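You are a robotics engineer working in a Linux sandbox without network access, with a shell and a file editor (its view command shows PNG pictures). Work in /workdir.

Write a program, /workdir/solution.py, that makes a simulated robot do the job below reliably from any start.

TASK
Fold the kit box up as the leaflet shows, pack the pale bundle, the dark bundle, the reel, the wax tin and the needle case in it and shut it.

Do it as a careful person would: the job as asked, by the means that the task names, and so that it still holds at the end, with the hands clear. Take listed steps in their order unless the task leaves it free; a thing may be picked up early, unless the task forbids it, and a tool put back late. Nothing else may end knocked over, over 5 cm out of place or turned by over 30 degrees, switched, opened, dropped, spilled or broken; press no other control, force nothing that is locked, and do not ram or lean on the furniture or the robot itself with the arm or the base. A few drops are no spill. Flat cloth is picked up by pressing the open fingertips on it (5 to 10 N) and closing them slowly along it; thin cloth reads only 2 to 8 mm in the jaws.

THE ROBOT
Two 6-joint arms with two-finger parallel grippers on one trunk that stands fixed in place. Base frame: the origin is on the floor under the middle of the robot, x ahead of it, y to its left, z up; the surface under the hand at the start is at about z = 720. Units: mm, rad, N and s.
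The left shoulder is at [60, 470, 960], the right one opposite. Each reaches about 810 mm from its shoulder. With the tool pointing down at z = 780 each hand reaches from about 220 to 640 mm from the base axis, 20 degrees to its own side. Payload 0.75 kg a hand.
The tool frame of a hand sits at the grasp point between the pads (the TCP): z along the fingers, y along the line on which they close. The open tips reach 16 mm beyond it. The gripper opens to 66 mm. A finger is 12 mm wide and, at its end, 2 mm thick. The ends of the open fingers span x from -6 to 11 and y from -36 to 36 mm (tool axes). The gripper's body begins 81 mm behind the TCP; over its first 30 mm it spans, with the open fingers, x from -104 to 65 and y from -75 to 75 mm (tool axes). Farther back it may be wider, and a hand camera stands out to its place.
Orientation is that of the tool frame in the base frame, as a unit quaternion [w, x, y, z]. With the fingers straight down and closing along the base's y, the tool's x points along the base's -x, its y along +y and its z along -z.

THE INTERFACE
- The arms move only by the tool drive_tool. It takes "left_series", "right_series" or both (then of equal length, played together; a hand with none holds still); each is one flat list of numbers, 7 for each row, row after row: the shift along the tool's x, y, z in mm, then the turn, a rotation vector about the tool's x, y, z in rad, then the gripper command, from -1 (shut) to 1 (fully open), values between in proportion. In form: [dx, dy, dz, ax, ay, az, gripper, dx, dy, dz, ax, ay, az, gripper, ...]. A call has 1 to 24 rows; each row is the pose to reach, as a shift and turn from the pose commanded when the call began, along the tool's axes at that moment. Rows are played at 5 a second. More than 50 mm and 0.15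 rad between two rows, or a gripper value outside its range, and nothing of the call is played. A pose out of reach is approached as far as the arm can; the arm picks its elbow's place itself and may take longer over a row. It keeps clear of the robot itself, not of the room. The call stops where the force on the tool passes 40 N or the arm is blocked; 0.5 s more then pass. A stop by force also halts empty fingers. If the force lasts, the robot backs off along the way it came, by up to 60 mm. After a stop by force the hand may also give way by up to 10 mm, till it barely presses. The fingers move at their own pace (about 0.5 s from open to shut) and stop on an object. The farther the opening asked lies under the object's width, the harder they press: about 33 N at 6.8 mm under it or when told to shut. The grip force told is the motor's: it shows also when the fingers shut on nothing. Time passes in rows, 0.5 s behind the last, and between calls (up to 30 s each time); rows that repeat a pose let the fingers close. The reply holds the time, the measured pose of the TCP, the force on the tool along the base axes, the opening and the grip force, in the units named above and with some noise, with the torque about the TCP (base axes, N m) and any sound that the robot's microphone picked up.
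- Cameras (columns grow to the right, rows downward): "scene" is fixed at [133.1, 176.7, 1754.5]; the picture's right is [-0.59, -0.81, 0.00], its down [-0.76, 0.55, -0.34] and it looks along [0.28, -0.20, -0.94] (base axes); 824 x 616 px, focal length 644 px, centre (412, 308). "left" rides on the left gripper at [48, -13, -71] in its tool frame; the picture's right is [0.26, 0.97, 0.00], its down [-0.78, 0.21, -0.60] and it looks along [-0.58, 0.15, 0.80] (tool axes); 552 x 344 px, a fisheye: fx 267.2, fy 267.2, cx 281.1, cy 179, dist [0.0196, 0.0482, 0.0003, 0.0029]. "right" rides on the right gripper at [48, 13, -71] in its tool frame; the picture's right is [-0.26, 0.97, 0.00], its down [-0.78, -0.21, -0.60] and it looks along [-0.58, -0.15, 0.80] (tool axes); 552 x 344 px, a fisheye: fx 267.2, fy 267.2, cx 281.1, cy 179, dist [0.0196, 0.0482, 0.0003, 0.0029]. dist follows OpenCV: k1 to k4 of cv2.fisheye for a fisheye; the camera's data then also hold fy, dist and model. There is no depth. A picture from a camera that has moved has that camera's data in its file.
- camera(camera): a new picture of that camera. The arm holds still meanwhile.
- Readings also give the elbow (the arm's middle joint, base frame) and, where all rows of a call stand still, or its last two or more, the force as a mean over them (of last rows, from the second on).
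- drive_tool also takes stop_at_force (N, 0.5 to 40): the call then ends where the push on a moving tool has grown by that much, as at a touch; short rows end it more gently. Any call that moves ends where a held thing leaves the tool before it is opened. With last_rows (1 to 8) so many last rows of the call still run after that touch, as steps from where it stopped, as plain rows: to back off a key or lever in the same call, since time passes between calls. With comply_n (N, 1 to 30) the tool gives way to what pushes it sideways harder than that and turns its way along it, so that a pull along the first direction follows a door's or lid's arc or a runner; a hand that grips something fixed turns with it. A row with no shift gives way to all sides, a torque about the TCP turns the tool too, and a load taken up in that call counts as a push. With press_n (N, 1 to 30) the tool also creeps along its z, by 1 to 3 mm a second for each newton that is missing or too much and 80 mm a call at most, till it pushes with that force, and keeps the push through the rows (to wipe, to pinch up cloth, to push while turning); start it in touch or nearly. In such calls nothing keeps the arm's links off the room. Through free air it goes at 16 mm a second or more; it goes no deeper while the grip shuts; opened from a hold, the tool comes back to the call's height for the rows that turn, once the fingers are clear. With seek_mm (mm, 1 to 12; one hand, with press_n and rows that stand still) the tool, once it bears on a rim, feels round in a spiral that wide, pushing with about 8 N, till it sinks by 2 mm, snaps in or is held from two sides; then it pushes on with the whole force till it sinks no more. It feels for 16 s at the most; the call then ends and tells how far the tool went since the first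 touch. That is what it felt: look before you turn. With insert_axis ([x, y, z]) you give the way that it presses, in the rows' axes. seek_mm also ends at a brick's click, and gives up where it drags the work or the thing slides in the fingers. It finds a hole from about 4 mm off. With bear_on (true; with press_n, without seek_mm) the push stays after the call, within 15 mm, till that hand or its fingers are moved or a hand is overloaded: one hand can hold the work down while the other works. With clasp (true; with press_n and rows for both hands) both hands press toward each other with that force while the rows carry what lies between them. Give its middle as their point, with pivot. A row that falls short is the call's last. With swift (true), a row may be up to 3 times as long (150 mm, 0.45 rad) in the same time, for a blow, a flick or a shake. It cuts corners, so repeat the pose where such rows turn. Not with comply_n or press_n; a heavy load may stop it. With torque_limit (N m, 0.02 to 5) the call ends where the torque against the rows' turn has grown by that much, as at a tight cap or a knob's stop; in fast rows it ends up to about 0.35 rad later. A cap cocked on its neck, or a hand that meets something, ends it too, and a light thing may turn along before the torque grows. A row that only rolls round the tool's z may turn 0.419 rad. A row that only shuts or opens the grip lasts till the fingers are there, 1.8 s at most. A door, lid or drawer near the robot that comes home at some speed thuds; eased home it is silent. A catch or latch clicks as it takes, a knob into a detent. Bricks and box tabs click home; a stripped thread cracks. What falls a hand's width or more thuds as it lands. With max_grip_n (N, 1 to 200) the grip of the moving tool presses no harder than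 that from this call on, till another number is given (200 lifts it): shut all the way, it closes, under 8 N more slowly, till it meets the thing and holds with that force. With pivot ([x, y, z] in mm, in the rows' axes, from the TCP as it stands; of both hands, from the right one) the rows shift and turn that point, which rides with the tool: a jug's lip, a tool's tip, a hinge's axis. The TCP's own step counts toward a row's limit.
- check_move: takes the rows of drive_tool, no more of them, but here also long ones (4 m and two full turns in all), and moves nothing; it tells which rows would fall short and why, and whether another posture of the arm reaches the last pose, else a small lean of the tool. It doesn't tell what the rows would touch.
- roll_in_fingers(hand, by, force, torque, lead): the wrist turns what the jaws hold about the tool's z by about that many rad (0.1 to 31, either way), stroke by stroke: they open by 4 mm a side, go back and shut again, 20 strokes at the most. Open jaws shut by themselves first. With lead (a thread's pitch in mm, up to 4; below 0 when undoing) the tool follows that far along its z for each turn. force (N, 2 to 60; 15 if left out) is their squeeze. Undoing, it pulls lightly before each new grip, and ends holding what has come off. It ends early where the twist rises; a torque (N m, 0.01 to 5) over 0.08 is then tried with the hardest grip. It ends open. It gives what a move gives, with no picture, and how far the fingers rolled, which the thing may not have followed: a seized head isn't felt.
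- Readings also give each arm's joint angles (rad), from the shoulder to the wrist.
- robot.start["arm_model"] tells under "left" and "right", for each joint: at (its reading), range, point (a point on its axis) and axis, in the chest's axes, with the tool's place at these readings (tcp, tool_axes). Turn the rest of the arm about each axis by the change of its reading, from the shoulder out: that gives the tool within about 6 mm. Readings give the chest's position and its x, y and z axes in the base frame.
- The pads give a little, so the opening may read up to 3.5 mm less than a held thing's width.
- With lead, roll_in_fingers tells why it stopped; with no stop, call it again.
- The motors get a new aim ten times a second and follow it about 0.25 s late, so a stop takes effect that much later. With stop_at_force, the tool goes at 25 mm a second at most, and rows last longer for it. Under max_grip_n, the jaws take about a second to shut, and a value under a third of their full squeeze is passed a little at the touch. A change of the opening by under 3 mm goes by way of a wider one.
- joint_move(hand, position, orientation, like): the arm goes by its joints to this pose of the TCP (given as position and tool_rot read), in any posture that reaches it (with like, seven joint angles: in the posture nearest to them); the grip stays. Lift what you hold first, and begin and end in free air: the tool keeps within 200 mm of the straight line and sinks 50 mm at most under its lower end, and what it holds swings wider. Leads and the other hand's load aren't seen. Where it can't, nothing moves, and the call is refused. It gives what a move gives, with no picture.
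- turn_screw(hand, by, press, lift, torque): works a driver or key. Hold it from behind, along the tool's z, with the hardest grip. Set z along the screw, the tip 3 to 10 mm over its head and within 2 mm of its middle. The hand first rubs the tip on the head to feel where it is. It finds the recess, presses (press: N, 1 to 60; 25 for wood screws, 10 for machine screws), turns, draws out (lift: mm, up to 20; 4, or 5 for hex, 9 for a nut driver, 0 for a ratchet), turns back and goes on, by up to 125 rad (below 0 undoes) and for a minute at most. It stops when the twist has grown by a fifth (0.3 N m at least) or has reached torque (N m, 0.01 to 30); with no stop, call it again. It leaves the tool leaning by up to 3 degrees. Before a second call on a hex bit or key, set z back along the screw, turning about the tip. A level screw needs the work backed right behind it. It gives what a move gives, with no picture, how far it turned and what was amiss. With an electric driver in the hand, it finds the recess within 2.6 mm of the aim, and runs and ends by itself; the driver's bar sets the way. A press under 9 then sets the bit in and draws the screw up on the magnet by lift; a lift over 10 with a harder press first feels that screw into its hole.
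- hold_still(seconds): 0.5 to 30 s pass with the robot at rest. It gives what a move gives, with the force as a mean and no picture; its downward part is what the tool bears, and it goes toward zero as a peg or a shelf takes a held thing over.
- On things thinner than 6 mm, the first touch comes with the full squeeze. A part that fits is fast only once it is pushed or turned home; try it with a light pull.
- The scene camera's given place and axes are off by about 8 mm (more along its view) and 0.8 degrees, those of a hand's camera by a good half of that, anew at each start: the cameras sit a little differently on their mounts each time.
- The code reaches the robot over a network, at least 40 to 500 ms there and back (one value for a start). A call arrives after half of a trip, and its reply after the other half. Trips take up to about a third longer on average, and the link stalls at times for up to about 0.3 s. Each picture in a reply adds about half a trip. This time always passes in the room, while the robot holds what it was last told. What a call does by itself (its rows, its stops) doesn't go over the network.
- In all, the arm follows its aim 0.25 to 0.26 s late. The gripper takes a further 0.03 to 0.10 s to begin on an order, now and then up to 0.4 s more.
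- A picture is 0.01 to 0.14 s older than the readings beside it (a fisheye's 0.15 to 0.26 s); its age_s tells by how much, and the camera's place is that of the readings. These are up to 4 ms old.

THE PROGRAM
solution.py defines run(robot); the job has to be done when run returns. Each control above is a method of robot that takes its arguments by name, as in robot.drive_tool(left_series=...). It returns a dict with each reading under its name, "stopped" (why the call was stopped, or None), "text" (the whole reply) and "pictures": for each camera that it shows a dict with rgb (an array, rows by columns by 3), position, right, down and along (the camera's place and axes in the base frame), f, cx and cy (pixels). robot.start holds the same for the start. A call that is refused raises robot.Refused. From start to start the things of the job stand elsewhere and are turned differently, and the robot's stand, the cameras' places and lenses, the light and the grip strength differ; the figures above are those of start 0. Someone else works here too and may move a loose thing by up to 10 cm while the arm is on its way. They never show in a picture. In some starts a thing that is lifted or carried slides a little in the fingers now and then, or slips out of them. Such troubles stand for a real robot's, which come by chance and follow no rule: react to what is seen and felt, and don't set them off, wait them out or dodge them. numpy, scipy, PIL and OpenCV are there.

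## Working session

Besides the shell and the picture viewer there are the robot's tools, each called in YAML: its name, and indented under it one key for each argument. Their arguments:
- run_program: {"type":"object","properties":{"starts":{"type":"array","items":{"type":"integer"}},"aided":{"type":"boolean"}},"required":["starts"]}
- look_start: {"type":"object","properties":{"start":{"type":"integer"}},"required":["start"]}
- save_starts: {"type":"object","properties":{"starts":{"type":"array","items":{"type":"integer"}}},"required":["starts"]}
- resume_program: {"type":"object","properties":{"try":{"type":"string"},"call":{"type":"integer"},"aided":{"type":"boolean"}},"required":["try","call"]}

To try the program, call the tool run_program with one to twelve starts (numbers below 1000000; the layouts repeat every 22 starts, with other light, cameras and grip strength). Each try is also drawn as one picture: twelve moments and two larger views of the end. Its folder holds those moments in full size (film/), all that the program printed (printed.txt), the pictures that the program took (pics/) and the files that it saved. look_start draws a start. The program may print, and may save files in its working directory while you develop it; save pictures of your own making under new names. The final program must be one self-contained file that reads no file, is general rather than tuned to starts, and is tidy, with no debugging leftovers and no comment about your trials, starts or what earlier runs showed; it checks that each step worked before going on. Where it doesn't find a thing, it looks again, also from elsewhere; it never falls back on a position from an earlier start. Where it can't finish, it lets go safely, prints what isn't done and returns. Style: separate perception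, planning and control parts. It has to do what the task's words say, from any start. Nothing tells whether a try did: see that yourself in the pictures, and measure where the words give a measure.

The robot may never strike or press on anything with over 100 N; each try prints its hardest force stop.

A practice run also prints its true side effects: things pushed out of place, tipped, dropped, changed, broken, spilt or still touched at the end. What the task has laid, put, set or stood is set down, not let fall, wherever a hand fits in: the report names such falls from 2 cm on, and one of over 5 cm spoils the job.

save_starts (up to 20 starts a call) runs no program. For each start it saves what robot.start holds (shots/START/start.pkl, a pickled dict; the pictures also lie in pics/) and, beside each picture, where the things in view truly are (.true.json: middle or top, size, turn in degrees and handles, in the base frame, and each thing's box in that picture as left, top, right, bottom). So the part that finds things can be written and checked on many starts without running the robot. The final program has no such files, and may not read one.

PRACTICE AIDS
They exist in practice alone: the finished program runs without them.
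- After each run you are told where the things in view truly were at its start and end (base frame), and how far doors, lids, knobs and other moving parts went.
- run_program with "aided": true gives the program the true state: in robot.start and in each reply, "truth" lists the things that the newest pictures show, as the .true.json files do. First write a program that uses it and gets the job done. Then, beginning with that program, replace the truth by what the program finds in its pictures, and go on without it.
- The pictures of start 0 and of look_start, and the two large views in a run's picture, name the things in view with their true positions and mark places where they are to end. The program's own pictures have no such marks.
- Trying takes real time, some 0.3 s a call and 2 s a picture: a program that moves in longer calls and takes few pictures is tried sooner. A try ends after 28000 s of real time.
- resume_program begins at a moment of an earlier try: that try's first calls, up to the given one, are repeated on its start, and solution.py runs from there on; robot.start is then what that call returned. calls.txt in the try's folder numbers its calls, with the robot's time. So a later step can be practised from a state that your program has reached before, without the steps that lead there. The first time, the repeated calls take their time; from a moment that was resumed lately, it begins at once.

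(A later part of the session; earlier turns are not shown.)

```bash
cd /workdir; cat src/75_eyes.py src/90_job.py src/85_pack.py; cat dev/x.py dev/off.py dev/e20.py
```

```text
# ======================================================================================
# Control: looking
# ======================================================================================

def front_hand(box):
    return "right" if abs(wrap(box.place[2])) < 90 else "left"


class Eyes:
    """Takes the pictures, and keeps what is known of the room up to date."""

    def __init__(self, rig):
        self.rig, self.room = rig, rig.room
        self.cameras = {**rig.arms, "scene": SceneCamera()}
        self.overviews, self.searched, self.random = [], None, np.random.default_rng(1)

    def shoot(self, camera):
        """A picture, and the true pose of the camera that took it."""
        view = self.rig.look(camera)
        return view, self.cameras[camera].true_camera(view.reported)[0]

    def shoot_from(self, hand, posture):
        self.rig.travel(hand, posture, OPEN)
        return self.shoot(hand)

    def tour(self, hand):
        """Pictures of the table on a hand's side."""
        for posture in search_postures(self.rig.arms[hand], self.room, 4, self.random):
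            yield self.shoot_from(hand, posture)

    def find_card(self):
        """Look for the flat card from above and, failing that, with the hands."""
        for shot in itertools.chain([self.shoot("scene")], *map(self.tour, HANDS)):
            place, share = find_card(*shot)
            if share > 0.4:
                self.room.box = Box(place)
                self.room.leaflet = find_leaflet(leaflet_foot(*shot)) or self.room.leaflet
                return shot[0]
        raise Setback("the flat card was not found")

    def calibrate(self):
        """Find the flat card, and from pictures of it the errors of the arms and cameras."""
        rig = self.rig
        for camera in self.cameras.values():
            camera.errors[:] = 0
        first = self.find_card()
        box = self.room.box
        calibration = Calibration(self.cameras, box)
        calibration.add(first)
        for hand, arm in rig.arms.items():
            rig.retire(other(hand))
            view, eye = self.shoot_from(hand, survey_posture(arm, self.room, hand == front_hand(box)))
            calibration.add(view, find_card(view, eye, box.place[2] + np.arange(-10, 11, 2))[0])
            for posture in calibration_postures(arm, box, rig.joints(hand)):
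                rig.travel(hand, posture)
                rig.drives[hand].learn(rig.joints(hand), 0.3)
                calibration.add(rig.look(hand))
            rig.retire(hand)
        calibration.add(rig.look("scene"))
        good = calibration.finish()
        if min(good[hand] for hand in HANDS) < 9:
            raise Setback("the pictures of the flat card do not agree")
        self.room.leaflet = find_leaflet(leaflet_foot(*self.shoot("scene"))) or self.room.leaflet

    def survey(self, panels):
        """Look the card over with both hands, after these panels were worked on."""
        shots = []
        for hand, arm in self.rig.arms.items():
            shots.append(self.shoot_from(hand, survey_posture(arm, self.room, hand == front_hand(self.room.box))))
            self.rig.retire(hand)
        self.see_card(shots + [self.shoot("scene")], panels)

    def glance(self, hand, panels):
        """Look at these panels from where the hand is."""
        self.see_card([self.shoot(hand)], panels)

    def search(self):
        """Look for the things all over the table."""
        self.overviews = []
        for hand in HANDS:
            self.overviews += self.tour(hand)
            self.rig.retire(hand)
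        self.overviews.append(self.shoot("scene"))
        self.see_things(self.overviews)
        self.searched = self.room.box.folded({}), list(self.room.things.values())

    def inspect(self, hand, name):
        """Look at a thing from where the hand is."""
        if not self.see_thing(self.shoot(hand), name):
            del self.room.things[name]
            raise Setback(f"the {name} is not where it was")

    def is_bare(self, points):
        """Where the search showed bare table, or only the card and the things."""
        box, things = self.searched
        bare = (box.distance(points.reshape(-1, 3)) < 8).reshape(points.shape[:-1])
        for thing in things:
            bare |= thing.beside(points) < 16
        for view, eye in self.overviews:
            (light, tint, shown), (mat_light, mat_tint) = colours_at(view, eye, points), mat_colour(view, eye)
            bare |= shown & (abs(tint - mat_tint) < 0.05) & (abs(np.log((light + 1) / mat_light)) < 0.3)
        return bare
# ======================================================================================
# The job: look, do the first step that is not done, and look again
# ======================================================================================

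Task = namedtuple("Task", "name act panels tries", defaults=((), 4))


class Job:
    def __init__(self, robot):
        self.rig = Rig(robot)
        self.room, self.eyes = self.rig.room, Eyes(self.rig)
        self.packer, self.folder = Packer(self.rig, self.eyes), None
        self.tries = Counter()

    def run(self):
        while task := next(self.open_tasks(), None):
            if self.tries[task.name] >= task.tries:
                raise Trouble(task.name)
            self.tries[task.name] += 1
            self.attempt(task.name, task.act)
            if task.panels and not any(self.attempt("look at the card", self.eyes.survey, task.panels) for _ in range(3)):
                raise Trouble("find the card again")

    def attempt(self, name, act, *arguments):
        try:
            act(*arguments)
            return True
        except Setback as setback:
            print(f"Setback ({name}): {setback}")
            self.withdraw()
            return False

    def withdraw(self):
        for _ in range(4):
            try:
                return self.rig.withdraw()
            except Setback:
                continue
        raise Trouble("take the hands away")

    def prepare(self):
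        for hand in HANDS:
            self.rig.retire(hand)
        self.eyes.calibrate()
        self.folder = Folder(self.rig, self.eyes)

    def open_tasks(self):
        """What is still to do, in order; only the first of these is ever taken up."""
        if not self.folder:
            yield Task("find the flat card", self.prepare, tries=3)
        if missing := [name for name in KINDS if name not in self.room.things]:
            yield Task(f"find the {missing[0]}", self.eyes.search, tries=6)
        box, folder = self.room.box, self.folder
        if not box.latched():
            yield from self.fold_walls()
        if self.rig.clicks < 2 and self.tries["seat the tabs"] < 2:
            yield Task("seat the tabs", folder.seat_tabs, FRONT)
        if box.folds["back"] < 10 or not self.tries["raise the back wall"]:
            yield from self.fold_lid()
        for name, thing in ((name, self.room.things[name]) for name in KINDS):
            if not is_packed(box, thing):
                yield Task(f"pack the {name}", lambda: self.packer.pack(name), tries=6)
        if not box.shut():
            if box.folds["back"] < 40:
                yield from self.fold_ears(EARS[2:])
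            yield Task("shut the lid", folder.shut_lid, BACK + ["flap"])

    def make_room(self, within):
        box = self.room.box
        for name, thing in self.room.things.items():
            if spare_room(box, thing.footprint()).min() < 0 and not is_packed(box, thing):
                yield Task(f"put the {name} aside", lambda: self.packer.park(name))
        place = work_places(box)[0]
        change = place_change(box.place, place)
        if np.linalg.norm(change[:2]) > within or abs(change[2]) > within / 3:
            yield Task("bring the card within reach", lambda: self.folder.drag(place), ["floor"], 12)

    def fold_walls(self):
        box, folder = self.room.box, self.folder
        for side in flat_sides(box):
            yield from self.make_room(15 if box.folds[side] < LIFTED else 20)
            yield Task(f"fold side {side[1]:+}", lambda: folder.fold_side(side), [side] + ears_of(side))
        if box.folds["front"] < 30:
            yield from self.make_room(20)
            yield from self.fold_ears(EARS)
            yield Task("raise the front wall", folder.raise_front, FRONT)
        yield Task("roll the front wall over", folder.roll_over, FRONT)

    def fold_ears(self, ears):
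        """A back ear that stands out over the back wall's crease would jam it."""
        for ear in ears:
            if self.room.box.folds[ear] < (90 if ear[0] == "back ear" else 84):
                yield Task(f"fold {ear[0]} {ear[1]:+}", lambda: self.folder.fold_ear(ear), [ear], 5)

    def fold_lid(self):
        box, folder = self.room.box, self.folder
        if box.folds["back"] < 8:
            yield from self.make_room(22)
        for name in flat_lid_parts(box):
            if name == "flap":
                yield Task("fold the flap", folder.fold_flap, [name])
            yield Task(f"fold wing {name[1]:+}", lambda: folder.fold_wing(name), [name])
        yield from self.fold_ears(EARS[2:])
        yield Task("raise the back wall", folder.lift_lid, BACK)


def run(robot):
    job = Job(robot)
    try:
        job.run()
        print("The box is folded, packed and shut.")
    except Trouble as trouble:
        print(f"Not done: could not {trouble}; the steps after that are left undone.")
# ======================================================================================
# Control: moving the things
# ======================================================================================

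class Packer:
    """Takes things up and sets them down."""

    def __init__(self, rig, eyes):
        self.rig, self.eyes, self.room = rig, eyes, rig.room
        self.parked = set()

    def park(self, name):
        """Put a thing out of the way and within easy reach."""
        hand = hand_for(self.room.things[name])
        self.move(hand, name, lambda thing: parking_places(self.rig.arms[hand], self.room, thing, self.eyes.is_bare))
        self.parked.add(name)

    def pack(self, name):
        """Put a thing in the box; one that is awkward to reach is first brought nearer."""
        thing = self.room.things[name]
        hand = hand_for(thing)
        if name not in self.parked and plan_transfer(self.rig.arms[hand], self.room, thing, packing_places(self.room, thing)).ease < -2:
            self.park(name)
        self.parked.discard(name)
        self.move(hand, name, lambda thing: packing_places(self.room, thing))

    def move(self, hand, name, goals):
        rig = self.rig
        transfer = self._come_over(hand, name, goals)
        take, put = transfer.start.frame() @ transfer.hold, transfer.goal.frame() @ transfer.hold
        steps = carrying_steps(rig.arms[hand], self.room, transfer)
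        rig.move(hand, Step(backed(take, 34), opening=min(transfer.width + 24, OPEN), pace=16))
        rig.settle(hand)
        rig.move(hand, Step(take, pace=8))
        rig.settle(hand, 1.5)
        del self.room.things[name]
        rig.laden = hand
        rig.move(hand, *[Step(take, opening=0.0)] * 5)
        self._check_grip(hand, transfer)
        rig.move(hand, Step(raised(take, 8), pace=8), *steps, Step(raised(put, 32), pace=10))
        self._check_grip(hand, transfer)
        rig.settle(hand)
        rig.move(hand, Step(raised(put, 6), pace=7), Step(put, -3 * EZ, pace=3))
        rig.move(hand, *[Step(put, opening=transfer.width + 6)] * 4)
        self.room.things[name], rig.laden = transfer.goal, None
        rig.move(hand, Step(raised(put, 30), pace=8), Step(raised(put, 62)), Step(raised(backed(put, 40), 62), opening=OPEN))
        self.eyes.inspect(hand, name)
        rig.retire(hand)

    def _come_over(self, hand, name, goals):
        """Hover over a thing till it is seen where it was expected; gives the plan for moving it."""
        rig, arm = self.rig, self.rig.arms[hand]
        for _ in range(4):
            thing = self.room.things[name]
            transfer = plan_transfer(arm, self.room, thing, goals(thing))
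            if transfer.ease < -25:
                raise Setback(f"the {name} is out of reach")
            rig.travel(hand, arm.joints_for(backed(transfer.start.frame() @ transfer.hold, 75)), OPEN)
            self.eyes.inspect(hand, name)
            seen = self.room.things[name]
            moved = np.r_[seen.place[:2] - thing.place[:2], 0 if seen.round else wrap(seen.place[2] - thing.place[2], 180)]
            if abs(moved).max() < 12:
                start = Thing(name, transfer.start.place + moved, seen.base)
                return transfer._replace(start=start, change=transfer.change - moved)
        raise Setback(f"the {name} does not stay in one place")

    def _check_grip(self, hand, transfer):
        if not -6 < self.rig.width(hand) - transfer.width < 4:
            raise Setback(f"the {transfer.start.name} is not in the jaws")
# ---- experiment helpers ----
import pickle, time, os, glob, sys, traceback
np.set_printoptions(precision=1,suppress=True,linewidth=200)
LOG=open('log.txt','w')
def log(*a):
    print(*a,file=LOG);LOG.flush()
FLAT={'left back ear':(-107.1,111.8),'back wall':(0,112.2),'left side':(-107.2,0),'front wall':(0,-112.2),'wall top':(0,-141.2),'inner wall':(0,-169.6),'right front ear':(107.1,-112.3),'left lid wing':(-96.9,222.7),'lid':(0,219.3),'left front ear':(-107.1,-112.3),'right back ear':(107.1,111.8),'right lid wing':(96.9,222.7),'lid flap':(0,321.6),'right side':(107.2,0),'':(0,0)}
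NAMES={'left side':('side',-1),'right side':('side',1),'front wall':'front','wall top':'ridge','inner wall':'inner','back wall':'back','lid':'lid','lid flap':'flap','left front ear':('front ear',-1),'right front ear':('front ear',1),'left back ear':('back ear',-1),'right back ear':('back ear',1),'left lid wing':('wing',-1),'right lid wing':('wing',1),'':'floor'}
def truthfolds(T):
    F={NAMES[n[8:]]:t['now'] for n,t in T.items() if n.startswith('kit box') and 'now' in t}
    if 'back' not in F and 'kit box lid' in T and 'kit box' in T:
        p=Box((*T['kit box']['centre'][:2],T['kit box']['yaw'])).local(T['kit box lid']['pivot']);F['back']=float(np.degrees(np.arctan2(p[2]-1,p[1]-WALL_Y)))
    return F
def truthbox(T,old=None):
    "Box from a truth dict (true frame); folds not listed are kept from old"
    folds=dict(old.folds) if old else {};new=truthfolds(T);folds.update(new)
    F=Box((0,0,0),folds).frames();a=[];b=[];seen=set(new)|{'floor'}
    for n,t in T.items():
        if n.startswith('kit box') and n[8:] in FLAT:
            p=k=NAMES[n[8:]];ok=True
            while p: ok&=p in seen or abs(folds.get(p,0))<1;p=PANELS[p].parent
            if ok: a.append(carry(F[k],vec(*FLAT[n[8:]],1.25))[:2]);b.append(t['centre'][:2])
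    if len(a)<4: return Box(vec(*T['kit box']['centre'][:2],T['kit box']['yaw']),folds) if 'kit box' in T else Box((np.nan,)*3,folds)
    a=np.array(a);b=np.array(b);a0=a-a.mean(0);b0=b-b.mean(0)
    y=np.degrees(np.arctan2((a0[:,0]*b0[:,1]-a0[:,1]*b0[:,0]).sum(),(a0*b0).sum()))
    return Box(np.r_[b.mean(0)-turn(EZ,y)[:2,:2]@a.mean(0),y],folds)
def short(k): return k if isinstance(k,str) else ''.join(w[0] for w in k[0].split())+'LR'[k[1]>0]
def folds(b,only=None): return ' '.join(f'{short(k)}={v:.0f}' for k,v in b.folds.items() if (abs(v)>1.5 if only is None else abs(v-only.folds[k])>2))
class D: task=None;offset=np.eye(4);true=None;job=None;VISION=();PEEK=();n=0
def tocal(p): return np.r_[carry(D.offset,vec(*p[:2],0))[:2],p[2]+np.degrees(rotation_vector(D.offset[:3,:3])[2])]
def union(shots): return {t['name']:t for v,_ in shots for t in v.truth}
def truththing(T,n):
    t=T[n];return Thing(n,tocal((*t['centre'][:2],t['yaw']+(90 if 'bundle' in n else 0))),max(0.,t['foot_top_z'][0]-TABLE))
class Spy:
    def __init__(s,r): s.r=r;s.count=0;s.start=r.start;s.Refused=r.Refused
    def __getattr__(s,n):
        f=getattr(s.r,n)
        def g(**k):
            s.count+=1
            try: s.last=r=f(**k)
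            except s.Refused as e: log('   !! refused',s.count,n,str(e)[:200]);raise
            odd=[l for l in r['text'].split('\n') if l and not l.startswith(('stops so far','time','left_','right_','chest','left joints','right joints'))]
            if odd and n!='camera': log('   !!',s.count,n,str(odd)[:200])
            return r
        return g
_look=Rig.look
def look(s,c):
    v=_look(s,c);v.truth=s.robot.last.get('truth',[]);v.number=s.robot.count;return v
Rig.look=look
def record(kind,eyes,shots,what,**more):
    r=eyes.room
    with open('looks.pkl','ab') as f: pickle.dump(dict(kind=kind,what=what,shots=[(v.number,v.camera,e) for v,e in shots],box=(r.box.place.copy(),dict(r.box.folds)),things={n:(t.place.copy(),t.base) for n,t in r.things.items()},T=union(shots),offset=D.offset,task=D.task,mounts={h:a.true_mount() for h,a in eyes.rig.arms.items()},**more),f)
_calibrate=Eyes.calibrate
def calibrate(s):
    _calibrate(s);T=union([s.shoot('scene')])
    if 'kit box' in T: t=truthbox(T);D.offset=on_table(s.room.box.place)@inverse(on_table(t.place));D.true=Box(s.room.box.place);log('cal',s.room.box.place,t.place)
    log('leaflet',s.room.leaflet.frame[:2,3],round(s.room.leaflet.width))
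Eyes.calibrate=calibrate
_finish=Calibration.finish
def finish(s):
    g=_finish(s);log('good',[int(v) for v in g.values()],*[c.errors for c in s.cameras.values()]);return g
Calibration.finish=finish
_see={n:getattr(Eyes,n,None) for n in('see_card','see_things','see_thing')}
def see_card(s,shots,panels,*a):
    T=union(shots);box=s.room.box;t=None
    if T:
        t=truthbox(T,Box(box.place,{**D.true.folds,**{p:box.folds[p] for p in panels}}));t.place=box.place.copy() if np.isnan(t.place[0]) else tocal(t.place);D.true=t
    record('card',s,shots,panels,true=t and (t.place,t.folds));old=Box(box.place,box.folds)
    if 'card' in D.VISION: _see['see_card'](s,shots,panels,*a)
    else: box.place[:]=t.place;box.folds.update(t.folds)
    log('##' if len(shots)>1 else '  glance','t=%d'%s.rig.reply['time'],'#%d'%s.rig.robot.count,box.place,folds(box) if len(shots)>1 else folds(box,old),*(['| TRUE',place_change(box.place,t.place),folds(t,box)] if t and 'card' in D.VISION else []))
def tell_things(s,T,names):
    for n in names:
        t=s.room.things.get(n);u=truththing(T,n) if n in T else None
        log('  thing',n,t and t.place,t and t.base,*(['| TRUE',place_change(t.place,u.place) if t else u.place] if u and 'things' in D.VISION else []),*(['tilt',T[n]['tilt']] if u and T[n]['tilt'] else []),*(['local',s.room.box.local(vec(*t.place[:2],0))[:2]] if t and t.base else []))
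def see_things(s,shots):
    T=union(shots);record('things',s,shots,None)
    if 'things' in D.VISION: _see['see_things'](s,shots)
    else: s.room.things.update({n:truththing(T,n) for n in KINDS if n in T})
    tell_things(s,T,KINDS)
def see_thing(s,shot,n):
    T=union([shot]);record('thing',s,[shot],n)
    if 'things' in D.VISION: ok=_see['see_thing'](s,shot,n)
    elif ok:=n in T: s.room.things[n]=truththing(T,n)
    tell_things(s,T,[n]);return ok
Eyes.see_card,Eyes.see_things,Eyes.see_thing=see_card,see_things,see_thing
def callers():
    f=sys._getframe(2);out=[]
    while f: out.append(f.f_code.co_name);f=f.f_back
    return out
_play=Rig.play
def play(s,aims,**o):
    _play(s,aims,**o);c=callers()
    if set(c)&{'travel','settle','look','rise','approach'} or not s.room.box: return
    tag=next(n for n in c if n not in('move','stroke','follow') or n=='move' and c.count('move')==1 and c[0]!='move') if c.count('move')<2 else 'carry'
    if 'pack' in c or 'park' in c: tag='carry'
    h=next(iter(aims)) if tag!='_tuck_flap' else list(aims)[-1];F=on_table(s.room.box.place);o=other(h);end=''
    if tag in D.PEEK:
        T={t['name']:t for k in(HANDS if tag in('shut_lid','_tuck_flap') else (h,)) for t in s.robot.camera(camera=k).get('truth',[])};b=s.room.box
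        end=' '.join(f'{short(k)}={v:.0f}' for k,v in truthfolds(T).items() if abs(v-b.folds[k])>2)
        if k:=T.get('kit box'):
            d=place_change(b.place,tocal((*k['centre'][:2],k['yaw'])));end+=(f" tilt {k['tilt']}" if k['tilt'] else '')+(f' moved {d}' if abs(d).max()>3 else '')
    log(f'    {tag[:10]:10s}',h[0],carry(inverse(F),carry(s.tool(h),TIP)),'lag',s.lag(h)@F[:3,:3],'F',(np.array(s.reply[h+'_ft_force'])@F[:3,:3]).round().astype(int),'w',s.width(h),*(['| H',s.lag(o)@F[:3,:3]] if s.drives[o].aim.push[2]<-1 else []),'#%d'%s.robot.count,end)
Rig.play=play
_team=Folder.team_up
def team_up(s,h,*a):
    st=_team(s,h,*a);t=s.rig.goal(other(h));log('   ',h,st,'holder lean',np.degrees(np.arccos(-t[2,2])).round(),s.box.local(carry(t,TIP)));return st
Folder.team_up=team_up
_over=Packer._come_over
def come_over(s,h,n,g):
    t=_over(s,h,n,g);log('   ',h,'ease %.0f'%t.ease,'lean %.0f'%np.degrees(np.arccos(-t.hold[2,2])),'width',t.width,t.start.place,'->',t.goal.place);return t
Packer._come_over=come_over
def save(job):
    rig=job.rig;r=rig.room;D.n+=1
    st=dict(errors={c:a.errors for c,a in job.eyes.cameras.items()},drives={h:{**d.__dict__,'arm':None,'aim':tuple(d.aim)} for h,d in rig.drives.items()},
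        reply={k:v for k,v in rig.reply.items() if k not in('pictures','truth')},start={k:v for k,v in D.first.items() if k!='truth'},calls=rig.robot.count,offset=D.offset,box=r.box and r.box.__dict__,true=D.true and D.true.__dict__,
        things={n:(t.place,t.base) for n,t in r.things.items()},leaflet=r.leaflet.__dict__,tries=dict(job.tries),clicks=rig.clicks,parked=job.packer.parked,task=D.task,ready=bool(job.folder),
        searched=job.eyes.searched and (job.eyes.searched[0].__dict__,[(t.name,t.place,t.base) for t in job.eyes.searched[1]]),
        overviews=[(v.camera,{**v.lens},e) for v,e in job.eyes.overviews] if job.eyes.overviews is not getattr(D,'saved',None) else None)
    D.saved=job.eyes.overviews
    st['start']['pictures']={c:{**p,'rgb':None} for c,p in st['start']['pictures'].items()}
    pickle.dump(st,open('st_%04d.pkl'%rig.robot.count,'wb'))
def restore(st,robot,folder):
    robot=Spy(robot);D.first=robot.start=st['start'];job=Job(robot);rig=job.rig;r=rig.room
    rig.reply=st['reply'];robot.count=st['calls'];D.offset=st['offset'];r.box=Box(**st['box']);D.true=st['true'] and Box(**st['true']);r.leaflet.__dict__.update(st['leaflet'])
    r.things.update({n:Thing(n,*v) for n,v in st['things'].items()});job.tries.update(st['tries']);rig.clicks=st['clicks'];job.packer.parked=st['parked'];job.folder=Folder(rig,job.eyes)
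    for c,a in job.eyes.cameras.items(): a.errors=st['errors'][c]
    for h in HANDS: d=rig.drives[h];d.__dict__.update(st['drives'][h]);d.arm=rig.arms[h];d.aim=Aim(*d.aim)
    for f in sorted(glob.glob(folder+'/st_*.pkl')):
        if int(f[-8:-4])<=st['calls'] and (o:=pickle.load(open(f,'rb'))['overviews']): job.eyes.overviews=[(View(k,p),e) for k,p,e in o]
    job.eyes.searched=st['searched'] and (Box(**st['searched'][0]),[Thing(*t) for t in st['searched'][1]])
    return job
def resume(robot,path):
    f=glob.glob('/workdir/runs/'+path+'.pkl')[0];st=pickle.load(open(f,'rb'));log('resumed',f,st['reply']['time'],robot.start['time']);job=restore(st,robot,os.path.dirname(f))
    job.tries[st['task'] if 'task' in st else max(st['tries'],key=list(st['tries']).index)]-=1;return job
_attempt=Job.attempt
def attempt(s,name,act,*a):
    if not a: D.task=name;save(s);log('==',name,s.tries[name],'t=%d'%s.rig.reply['time'],'#%d'%s.rig.robot.count)
    if name==getattr(D,'STOP',None): raise Trouble('stop')
    return _attempt(s,name,act,*a)
Job.attempt=attempt
_print=print
def print(*a,**k):
    _print(*a,**k)
    if not k and LOG is not sys.stdout: log('>>',*a)
def go(job):
    try: job.run();log('DONE t=%d'%job.rig.reply['time'])
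    except Trouble as t: log('TROUBLE',t)
    except Exception: log('CRASH',traceback.format_exc())
def fresh(robot): D.first=robot.start;return Job(Spy(robot))
_plan_team=plan_team
def plan_team(arm,holder,room,plan,holds,styles=STYLES):
    t=time.time();s,h=_plan_team(arm,holder,room,plan,holds,styles)
    log('    team %.0f/%.0f gap %.0f cpu %.0f'%(comfort(arm,plan(s),room),comfort(holder,[h],room),gap_between(stroke_body(arm,plan(s)),stroke_body(holder,[h._replace(opening=0.)])).min(),time.time()-t));return s,h
exec(open('/workdir/dev/load.py').read())
exec(open('/workdir/dev/x.py').read().replace("open('log.txt','w')","sys.stdout"))
def picture(f):
    p=json.load(open(f[:-3]+'json'));p['rgb']=cv2.imread(f)[...,::-1].copy();return p
def view_of(f): return View(f[:-4].split('_')[-1],picture(f))
def truth_of(s): return {t['name']:t for f in glob.glob(f'/workdir/shots/{s}/pics/*.true.json') for t in json.load(open(f))['things']}
def looks(run):
    out=[]
    with open(run+'/looks.pkl','rb') as f:
        while True:
            try: out.append(pickle.load(f))
            except EOFError: return out
def run(robot):
    D.PEEK=('roll_over','shut_lid','_tuck_flap','lift_lid')
    go(fresh(robot))
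```

```bash
cd /workdir; ls runs/043_start133 | head -50 | tr '\n' ' '; echo; awk '/== fold wing -1 1/{p=1} /== fold wing -1 2/{exit} p' runs/043_start133/log.txt | head -50; echo ......; awk '/== fold wing 1 1|== fold wing \+1 1/{p=1} p' runs/043_start150/log.txt | head -12; echo .....;  awk '/== fold wing -1 1/{p=1} p' runs/043_start150/log.txt | head -14; grep -H "holder lean" runs/043_start150/log.txt | head -30
```

```text
calls.txt film film.png log.txt looks.pkl pics printed.txt solution.py st_0000.pkl st_0095.pkl st_0116.pkl st_0137.pkl st_0158.pkl st_0190.pkl st_0219.pkl st_0284.pkl st_0313.pkl st_0384.pkl st_0416.pkl st_0450.pkl st_0484.pkl st_0515.pkl st_0561.pkl st_0613.pkl st_0634.pkl st_0663.pkl st_0721.pkl st_0779.pkl st_0841.pkl st_0871.pkl st_0932.pkl 
== fold wing -1 1 t=1192 #663
    team 27/10 gap 42 cpu 8
    press      r [ 44.9 203.2   6.1] lag [-0.1 -1.8  0.5] F [-3 -3 11] w 0.0 #670 
    press      r [ 43.9 201.9   5.7] lag [-0.9 -1.3 -0.1] F [ 5  9 20] w 0.0 #671 
    left Style(lean=10, flip=-1) holder lean 37.0 [ 44.9 203.2   5.8]
    catch_edge l [-94.5 241.3   3.7] lag [-0.7  1.  -0.6] F [-4  7 15] w 65.7 | H [-0.9 -1.4 -0.1] #678 
    catch_edge l [-87.6 243.8   3.8] lag [5.4 2.5 0.1] F [-12   6   9] w 66.0 | H [-1.  -1.8 -0.1] #679 
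    catch_edge l [-58.4 252.1  35. ] lag [18.8  8.3  1.8] F [ 0  0 -8] w 65.7 | H [-1.4 -2.7 -0. ] #680 
    catch_edge l [-96.2 239.2  35.7] lag [ 1.6 -1.1  1.4] F [ 6 -7 -5] w 65.7 | H [-1.3 -2.6 -0.1] #681 
  glance t=1229 #683 [ 395.3 -127.1   -1.4] 
    catch_edge l [-95.5 242.6   3.5] lag [-1.7  2.3 -0.7] F [-5  7 16] w 66.0 | H [-1.2 -2.6 -0.2] #684 
    catch_edge l [-85.7 246.2   3.8] lag [8.3 3.6 0.2] F [-8  1  6] w 66.0 | H [-1.  -2.9 -0. ] #685 
    catch_edge l [-56.  254.8  34.6] lag [19.3  8.6  1.5] F [ 0  1 -6] w 65.7 | H [-1.  -2.9 -0. ] #686 
    catch_edge l [-97.5 238.7  34.4] lag [ 0.3 -1.6  0.1] F [ 6 -7 -6] w 65.7 | H [-0.9 -2.7 -0.1] #687 
  glance t=1237 #689 [ 394.4 -127.    -1.9] 
    catch_edge l [-96.3 241.9   3.5] lag [-2.5  1.6 -0.7] F [-3  3 16] w 66.0 | H [-0.9 -2.5 -0.2] #690 
    catch_edge l [-88.7 244.5   3.7] lag [6.1 2.7 0.1] F [-11   5  15] w 66.0 | H [-1.  -2.6 -0.1] #691 
    catch_edge l [-59.6 252.3  34.7] lag [18.8  7.8  1.7] F [ 1  0 -6] w 65.7 | H [-0.9 -2.5 -0.1] #692 
    catch_edge l [-97.6 239.5  35.1] lag [ 0.2 -0.9  0.8] F [ 6 -8 -6] w 65.7 | H [-0.8 -2.4 -0.1] #693 
  glance t=1245 #695 [ 393.7 -126.7   -2.2] 
    catch_edge l [-95.9 242.    3.6] lag [-2.1  1.6 -0.7] F [-5  6 17] w 66.0 | H [-0.6 -2.3 -0.2] #696 
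    catch_edge l [-95.4 242.3   3.6] lag [-1.   0.3  0. ] F [-13   6  19] w 66.0 | H [-0.5 -2.5 -0.3] #697 
    catch_edge l [-85.6 246.2   4.1] lag [8.3 4.  0.4] F [-12   4   7] w 66.0 | H [-0.5 -2.9 -0.1] #698 
    catch_edge l [-57.4 254.   35.2] lag [17.8  7.8  1.8] F [ 0  0 -6] w 65.7 | H [-0.6 -2.9  0. ] #699 
    catch_edge l [-97.9 241.3  34.8] lag [-0.1  0.9  0.5] F [ 7 -7 -5] w 65.7 | H [-0.5 -2.7 -0.1] #700 
  glance t=1253 #702 [ 392.8 -126.3   -2.6] 
    catch_edge l [-96.2 241.3   3.6] lag [-2.4  1.  -0.7] F [-2  3 16] w 66.0 | H [-0.4 -2.7 -0.1] #703 
    catch_edge l [-86.7 244.6   4.2] lag [8.  3.2 0.6] F [-10   5   6] w 66.0 | H [-0.4 -2.9 -0. ] #704 
    catch_edge l [-56.9 253.7  35.4] lag [19.5  9.1  1.9] F [ 0  0 -7] w 65.7 | H [-0.6 -3.  -0. ] #705 
    catch_edge l [-96.9 240.   35.7] lag [ 0.8 -0.4  1.5] F [ 6 -7 -5] w 65.7 | H [-0.4 -2.8 -0.3] #706 
  glance t=1261 #708 [ 392.2 -126.3   -2.8] 
>> Setback (fold wing -1): the card's edge did not come up
## t=1291 #721 [ 390.9 -127.9   -2.9] front=89 ridge=89 inner=90 sL=90 feL=90 beL=97 sR=89 feR=90 beR=96
......
== fold wing +1 1 t=1140 #633
    team 22/19 gap 61 cpu 7
    press      r [-20.7 204.3   3.5] lag [-0.7 -0.7 -1.5] F [-3 -5 12] w 0.0 #640 
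    press      r [-21.7 202.9   3. ] lag [-1.  -1.4 -0.2] F [-3 -1 21] w 0.0 #641 
    left Style(lean=-30, flip=-1) holder lean 30.0 [-20.7 204.3   3.2]
    catch_edge l [ 94.9 243.6   6.2] lag [1.  2.7 0.4] F [-14   6  18] w 64.8 | H [-0.9 -1.6 -0.4] #648 
    catch_edge l [ 87.5 244.4   6.8] lag [-5.9  0.9  0.6] F [13 -1  0] w 66.0 | H [-0.7 -1.9 -0.4] #649 
    catch_edge l [ 73.4 246.8  35.4] lag [-3.8  2.4 -0.8] F [19 -3 -6] w 66.0 | H [-2.4 -1.2 -0.5] #650 
    catch_edge l [ 98.7 241.5  36.2] lag [0.7 0.6 0.4] F [-12   4   2] w 66.0 | H [-2.5 -0.8 -0.5] #651 
  glance t=1175 #653 [ 388.8 -133.5   -3.7] wR=16
    team 28/26 gap 73 cpu 9
    press      r [-24.1 176.5   2.5] lag [ 0.9  1.5 -1.5] F [-2 -3  9] w 0.0 #665 
.....
== fold wing -1 1 t=1026 #577
    team 27/11 gap 40 cpu 7
    press      r [ 44.7 204.1   4.6] lag [-0.3 -0.9 -0.8] F [-7 -9 15] w 0.0 #584 
    press      r [ 44.5 203.7   4.1] lag [-0.3 -0.4 -0.2] F [ 3  4 21] w 0.0 #585 
    left Style(lean=10, flip=1) holder lean 37.0 [ 44.7 204.1   4.3]
    catch_edge l [-96.  242.3  -0.5] lag [-2.2  2.  -4.7] F [-1  1  6] w 66.0 | H [-0.3 -0.4 -0.3] #592 
    catch_edge l [-86.8 244.   -0.3] lag [7.7 1.7 0.2] F [-8  2  8] w 66.0 | H [-0.2 -0.3 -0.4] #593 
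    catch_edge l [-78.8 245.6  23.4] lag [-2.4  1.6 -5.7] F [-9 -2 -8] w 66.0 | H [-0.8 -1.7 -0.1] #594 
    catch_edge l [-98.9 241.2  33.2] lag [-1.1  0.9 -1. ] F [ 6 -6 -5] w 66.0 | H [-0.5 -2.  -0.3] #595 
  glance t=1061 #597 [ 393.1 -127.    -2.7] wL=12
    team 25/22 gap 50 cpu 9
    press      r [ 50.1 173.3   3.8] lag [ 0.1 -1.7 -1.2] F [-2 -3 12] w 0.0 #608 
    press      r [ 49.6 172.6   3.3] lag [-0.5 -0.6 -0.2] F [ 2  3 22] w 0.0 #609 
    left Style(lean=10, flip=1) holder lean 29.0 [ 50.1 173.3   3.5]
runs/043_start150/log.txt:    right Style(lean=25, flip=1) holder lean 30.0 [-16.    0.7   4.5]
runs/043_start150/log.txt:    right Style(lean=25, flip=1) holder lean 30.0 [-45.3  44.6   2.1]
runs/043_start150/log.txt:    right Style(lean=-15, flip=-1) holder lean 37.0 [26.2 10.2  4.1]
runs/043_start150/log.txt:    right Style(lean=-15, flip=-1) holder lean 30.0 [20.8 44.7  4.1]
runs/043_start150/log.txt:    right Style(lean=15, flip=1) holder lean 40.0 [-80.9  23.1  32.7]
runs/043_start150/log.txt:    right Style(lean=-35, flip=-1) holder lean 35.0 [85.  23.2 35.2]
runs/043_start150/log.txt:    left Style(lean=-15, flip=-1) holder lean 40.0 [-81.5 -24.7  33.5]
runs/043_start150/log.txt:    left Style(lean=35, flip=1) holder lean 40.0 [ 83.  -25.2  34.8]
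runs/043_start150/log.txt:    right Style(lean=-5, flip=1) holder lean 22.0 [ 1.1 25.   4.1]
runs/043_start150/log.txt:    right Style(lean=-5, flip=1) holder lean 30.0 [ 1.6 60.1  2.7]
runs/043_start150/log.txt:    left Style(lean=10, flip=1) holder lean 37.0 [ 44.7 204.1   4.3]
runs/043_start150/log.txt:    left Style(lean=10, flip=1) holder lean 29.0 [ 50.1 173.3   3.5]
runs/043_start150/log.txt:    left Style(lean=-30, flip=-1) holder lean 30.0 [-20.7 204.3   3.2]
runs/043_start150/log.txt:    left Style(lean=-25, flip=-1) holder lean 22.0 [-24.1 176.5   2.2]
runs/043_start150/log.txt:    left Style(lean=25, flip=1) holder lean 22.0 [  0.5 159.2   2.2]
runs/043_start150/log.txt:    left Style(lean=25, flip=1) holder lean 22.0 [ -0.8 160.    2.6]
runs/043_start150/log.txt:    left Style(lean=-5, flip=1) holder lean 12.0 [-0.5 -1.   1.8]
```

```bash
cd /workdir; cat dev/e21.py; cat src/30_arm.py | sed -n 1,155p
```

```text
def peek(job,h):
    T={t['name']:t for t in job.rig.robot.camera(camera=h).get('truth',[])}
    k=T.get('kit box');return truthfolds(T),k and vec(*k['centre'][:2],k['yaw'])
def trial(job,h,name,y,style,preload=11,rows=2,top=15,tilt=6,down=6,again=False,lift=None):
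    global FORK_TILT
    FORK_TILT=tilt
    f=job.folder;rig=job.rig;c=Crease(f.box,name);c.origin=c.origin+f.box.way(0,y);edge=c.at(0,c.reach)
    rig.play=lambda a,**o:_play(rig,a,**o)
    rig.move(h,hook_step(style,c,edge,8,25)._replace(pace=15),hook_step(style,c,edge,6,6));rig.settle(h)
    touch=hook_step(style,c,edge,0,0)
    rig.move(h,hook_step(style,c,edge,6,0,-4*EZ),hook_step(style,c,edge,6,0,-11*EZ))
    for shove in (8,10,12,14,16):
        rig.accept(h);f.stroke(h,Step(shifted(rig.tool(h),-1.5*c.out),-shove*c.out-down*EZ))
        if (rig.tool(h)-touch.tool)[:3,3]@c.out<1.0: break
    t0=carry(rig.tool(h),TIP);offset=t0-carry(touch.tool,TIP);rig.accept(h)
    steps=[fork_step(style,c,c.at(a,c.reach)-THICK/2*c.ray(a+90)+offset,(lift or c.moment(a)/c.reach)*c.ray(a+90)-preload*c.ray(a),pace=40) for a in np.linspace(0,top,rows+1)[1:]]
    f.stroke(h,*steps)
    t1=carry(rig.tool(h),TIP);F1,p1=peek(job,h);rig.robot.hold_still(seconds=1.0);F2,p2=peek(job,h)
    R=on_table(f.box.place)[:3,:3]
    log(f'y{y} {tuple(style)} pre{preload} rows{rows} tilt{tilt} down{down} shove{shove}','at',f.box.local(t0),'moved',(t1-t0)@R,'angle',F1.get(name),F2.get(name),'slip %.1f'%((t1-t0)[2]-c.reach*sind(F1.get(name,0))),p1)
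    rig.accept(h)
    f.stroke(h,Step(shifted(rig.tool(h),3*c.out),pace=12),hook_step(style,c,edge,12,25)._replace(pace=12))
    job.eyes.glance(h,[name])
def run(robot):
    job=resume(robot,'040_start119/st_0163');f=job.folder;rig=job.rig;name=('side',-1);h='right'
    c=Crease(f.box,name);st=Style(-10,-1)
    body=stroke_body(rig.arms[h],[hook_step(st,c,c.at(0,c.reach)+f.box.way(0,y),6,2) for y in(-10,10)])
    hold=easiest_step(rig.arms['left'],f.room,f.on_card('left',[30],[10]),body)
    log('gap',gap_between(body,stroke_body(rig.arms['left'],[hold])).min())
    f.press('left',hold,22)
    rig.approach(h,hook_step(st,c,c.at(0,c.reach),6,20).tool,OPEN)
    try:
        for k in [dict(),dict(rows=1),dict(rows=5),dict(preload=7),dict(preload=15),dict(preload=19),dict(tilt=12),dict(tilt=3),dict(down=2),dict(down=10),dict(style=Style(0,-1)),dict(style=Style(-25,-1)),dict(style=Style(15,-1)),dict(style=Style(30,-1)),dict(y=-30)]:
            trial(job,h,name,**{'y':0,'style':st,**k})
    except Exception: log(traceback.format_exc())
# ======================================================================================
# The arms: kinematics, and how the true arm differs from its readings
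# ======================================================================================

TIP = vec(3.5, 0.0, 16.0)
OPEN, FINGER_BALLS = 66.0, 36
USED_JOINTS = [0, 1, 3, 4, 5, 6]


def reported_pose(reply, hand):
    w, x, y, z = reply[hand + "_tool_rot"]
    return pose(Rotation.from_quat([x, y, z, w]).as_matrix(), reply[hand + "_position"])


def aim(direction, closing, point, at=TIP):
    """Tool pose with the fingers along `direction`, closing along `closing`, and the tool's point `at` on `point`."""
    z = unit(direction)
    y = unit(closing - z * (z @ closing))
    axes = np.stack([np.cross(y, z), y, z], axis=1)
    return pose(axes, point - axes @ at)


def camera_pose(picture):
    axes = np.stack([picture["right"], picture["down"], picture["along"]], axis=1)
    return pose(Rotation.from_matrix(axes).as_matrix(), picture["position"])


def hand_balls(side):
    """Balls (x, y, z, radius) that cover the shut hand, and how each moves along y per mm of opening."""
    balls = []
    for s in SIGNS:
        for depth, count in ((2, 3), (7, 3), (14, 3), (24, 3), (37, 2), (54, 2), (76, 2)):
            radius = 1.5 + 0.165 * depth
            balls += [(x, s * (0.09 * depth + radius - 0.5), 16 - depth, radius, s / 2)
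                      for x in np.linspace(radius - 1.25 - 0.36 * min(depth, 60), 8.25 + 0.2 * depth - radius, count)]
    balls += [(x, y, -96, 16, 0) for x in (-10, 10) for y in np.linspace(-64, 64, 7)]
    balls += [(0, 0, z, 31, 0) for z in (-125, -150, -175, -200)]
    balls += [(x, y, z, 17, 0) for x, z in ((-90, -108), (-72, -118), (-97, -122), (-45, -125)) for y in (-11, 11)]
    balls += [(54, -13 * side, -78, 13, 0), (36, -13 * side, -92, 12, 0)]
    return np.array(balls)[:, :4], np.array(balls)[:, 4:] * (0, 1, 0, 0)


class Arm:
    """Joints: heading, lean of the upper arm from upright, bend of the elbow, and the wrist's roll, pitch and spin.

    `errors` holds the joints' zero errors (degrees), then a nudge of the shoulder and one of the camera's mount.
    """

    SPREAD = vec(1, 1, 1, 2.5, 2.5, 3, 6, 6, 5, 0.4, 0.4, 0.4, 4, 4, 4, 0.5, 0.5, 0.5)
    TOOL_AXES = pose(np.array([[0, 0, 1], [0, 1, 0], [-1, 0, 0]]))
    LOW = vec(-3.0, -1.55, 0.25, -2.95, 0.2, -2.95)
    HIGH = vec(3.0, 1.36, 2.8, 2.95, 2.1, 2.95)
    MASSES = ((1, (0, 0, 208), 0.79), (2, (105, 0, 0), 0.32), (3, (-48, 0, 0), 0.41), (4, (47, 0, 0), 0.115),
              (5, (90, 0, 15), 0.7))

    def __init__(self, hand, start):
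        model = start["arm_model"][hand]
        points = np.array(model["point"])[USED_JOINTS]
        self.side = 1 if hand == "left" else -1
        self.shoulder = points[1] + start["chest position"]
        self.upper, self.fore, self.hand = (np.linalg.norm(a - b) for a, b in (
            (points[2], points[1]), (points[4], points[2]), (points[4], model["tcp"])))
        self.mount = inverse(reported_pose(start, hand)) @ camera_pose(start["pictures"][hand])
        self.errors = np.zeros(18)
        self.balls, self.spread = hand_balls(self.side)

    def links(self, q):
        """Frames at the six joints and at the tool, as the robot believes them."""
        steps = ((EZ, q[0], self.shoulder), (EY, q[1], 0 * EX), (EY, q[2] - np.pi / 2, self.upper * EZ),
                 (EX, q[3], self.fore * EX), (EY, q[4], 0 * EX), (EX, q[5], 0 * EX))
        frames = list(itertools.accumulate((pose(spin(axis * angle), shift) for axis, angle, shift in steps), np.matmul))
        return frames + [frames[-1] @ pose(position=self.hand * EX) @ self.TOOL_AXES]

    @staticmethod
    def joint_axes(frames):
        return np.array([frame[:3, k] for frame, k in zip(frames, (2, 1, 1, 0, 1, 0))])

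    def solve(self, tool, near=None):
        """Joint angles for a believed tool pose; the wrist's pitch is positive unless `near` is closer to its twin."""
        wrist = tool[:3, 3] - self.hand * tool[:3, 2] - self.shoulder
        span = np.linalg.norm(wrist)
        lift, bend = np.arccos(np.clip([
            (self.upper ** 2 + span ** 2 - self.fore ** 2) / (2 * self.upper * span),
            (span ** 2 - self.upper ** 2 - self.fore ** 2) / (2 * self.upper * self.fore)], -1, 1))
        heading, lean = np.arctan2(wrist[1], wrist[0]), np.arccos(wrist[2] / span) - lift
        m = (spin(EZ * heading) @ spin(EY * (lean + bend - np.pi / 2))).T @ tool[:3, :3] @ self.TOOL_AXES[:3, :3].T
        q = vec(heading, lean, bend, np.arctan2(m[1, 0], -m[2, 0]), np.arccos(np.clip(m[0, 0], -1, 1)),
                np.arctan2(m[0, 1], m[0, 2]))
        if near is None:
            return q
        twins = np.array([q, q * [1, 1, 1, 1, -1, 1] + [0, 0, 0, np.pi, 0, np.pi]])
        twins = near + wrap(twins - near, 2 * np.pi)
        return twins[np.argmin(abs(twins - near).sum(1))]

    def seat(self):
        return pose(position=self.shoulder) @ nudge(self.errors[6:12]) @ pose(position=-self.shoulder)

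    def true_links(self, q):
        seat = self.seat()
        return [seat @ frame for frame in self.links(q + np.radians(self.errors[:6]))]

    def true_tool(self, q):
        return self.true_links(q)[-1]

    def true_mount(self):
        return pose(position=self.errors[12:15]) @ self.mount @ nudge(np.r_[0, 0, 0, self.errors[15:]])

    def joints_for(self, tool, near=None):
        """The readings at which the true tool has this pose."""
        zero = np.radians(self.errors[:6])
        return self.solve(inverse(self.seat()) @ tool, None if near is None else near + zero) - zero

    def margin(self, q):
        """How far (rad) the nearest joint is from the end of its comfortable range."""
        return min((q - self.LOW).min(), (self.HIGH - q).min())

    def body(self, q, opening):
        """Balls (x, y, z, radius) that cover the hand and the forearm."""
        frames, balls = self.true_links(q), self.balls + opening * self.spread
        forearm = np.linspace(frames[4][:3, 3], frames[2][:3, 3], 9)[1:]
        return np.r_[np.c_[carry(frames[-1], balls[:, :3]), balls[:, 3]], np.c_[forearm, np.full(8, 32)]]

    def torques(self, frames, point, force):
        """Joint torques (N m) of a force at a point of the hand."""
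        levers = point - np.array([frame[:3, 3] for frame in frames[:6]])
        return (np.cross(levers, force) * self.joint_axes(frames)).sum(1) / 1000

    def weight(self, frames):
        """Joint torques of the arm's own weight."""
        total = np.zeros(6)
        for link, offset, mass in self.MASSES:
            total[:link + 1] += self.torques(frames, carry(frames[link], offset), -9.81 * mass * EZ)[:link + 1]
        return total

    def true_camera(self, reported):
        """True pose of the hand's camera from the reported one, and its motion per unit of each error."""
        frames = self.true_links(self.solve(reported @ inverse(self.mount)))
        camera = frames[-1] @ self.true_mount()
        turns = np.radians(self.joint_axes(frames))
        joints = np.r_[np.cross([frame[:3, 3] for frame in frames[:6]], turns).T, turns.T]
        seat = twists(pose(position=frames[0][:3, 3]))
        return camera, np.c_[joints, seat, twists(frames[-1])[:, :3], twists(camera)[:, 3:]]


class SceneCamera:
    SPREAD = vec(8, 8, 14, 0.8, 0.8, 0.8)

    def __init__(self):
        self.errors = np.zeros(6)

    def true_camera(self, reported):
        camera = reported @ nudge(self.errors)
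        return camera, twists(camera)
```

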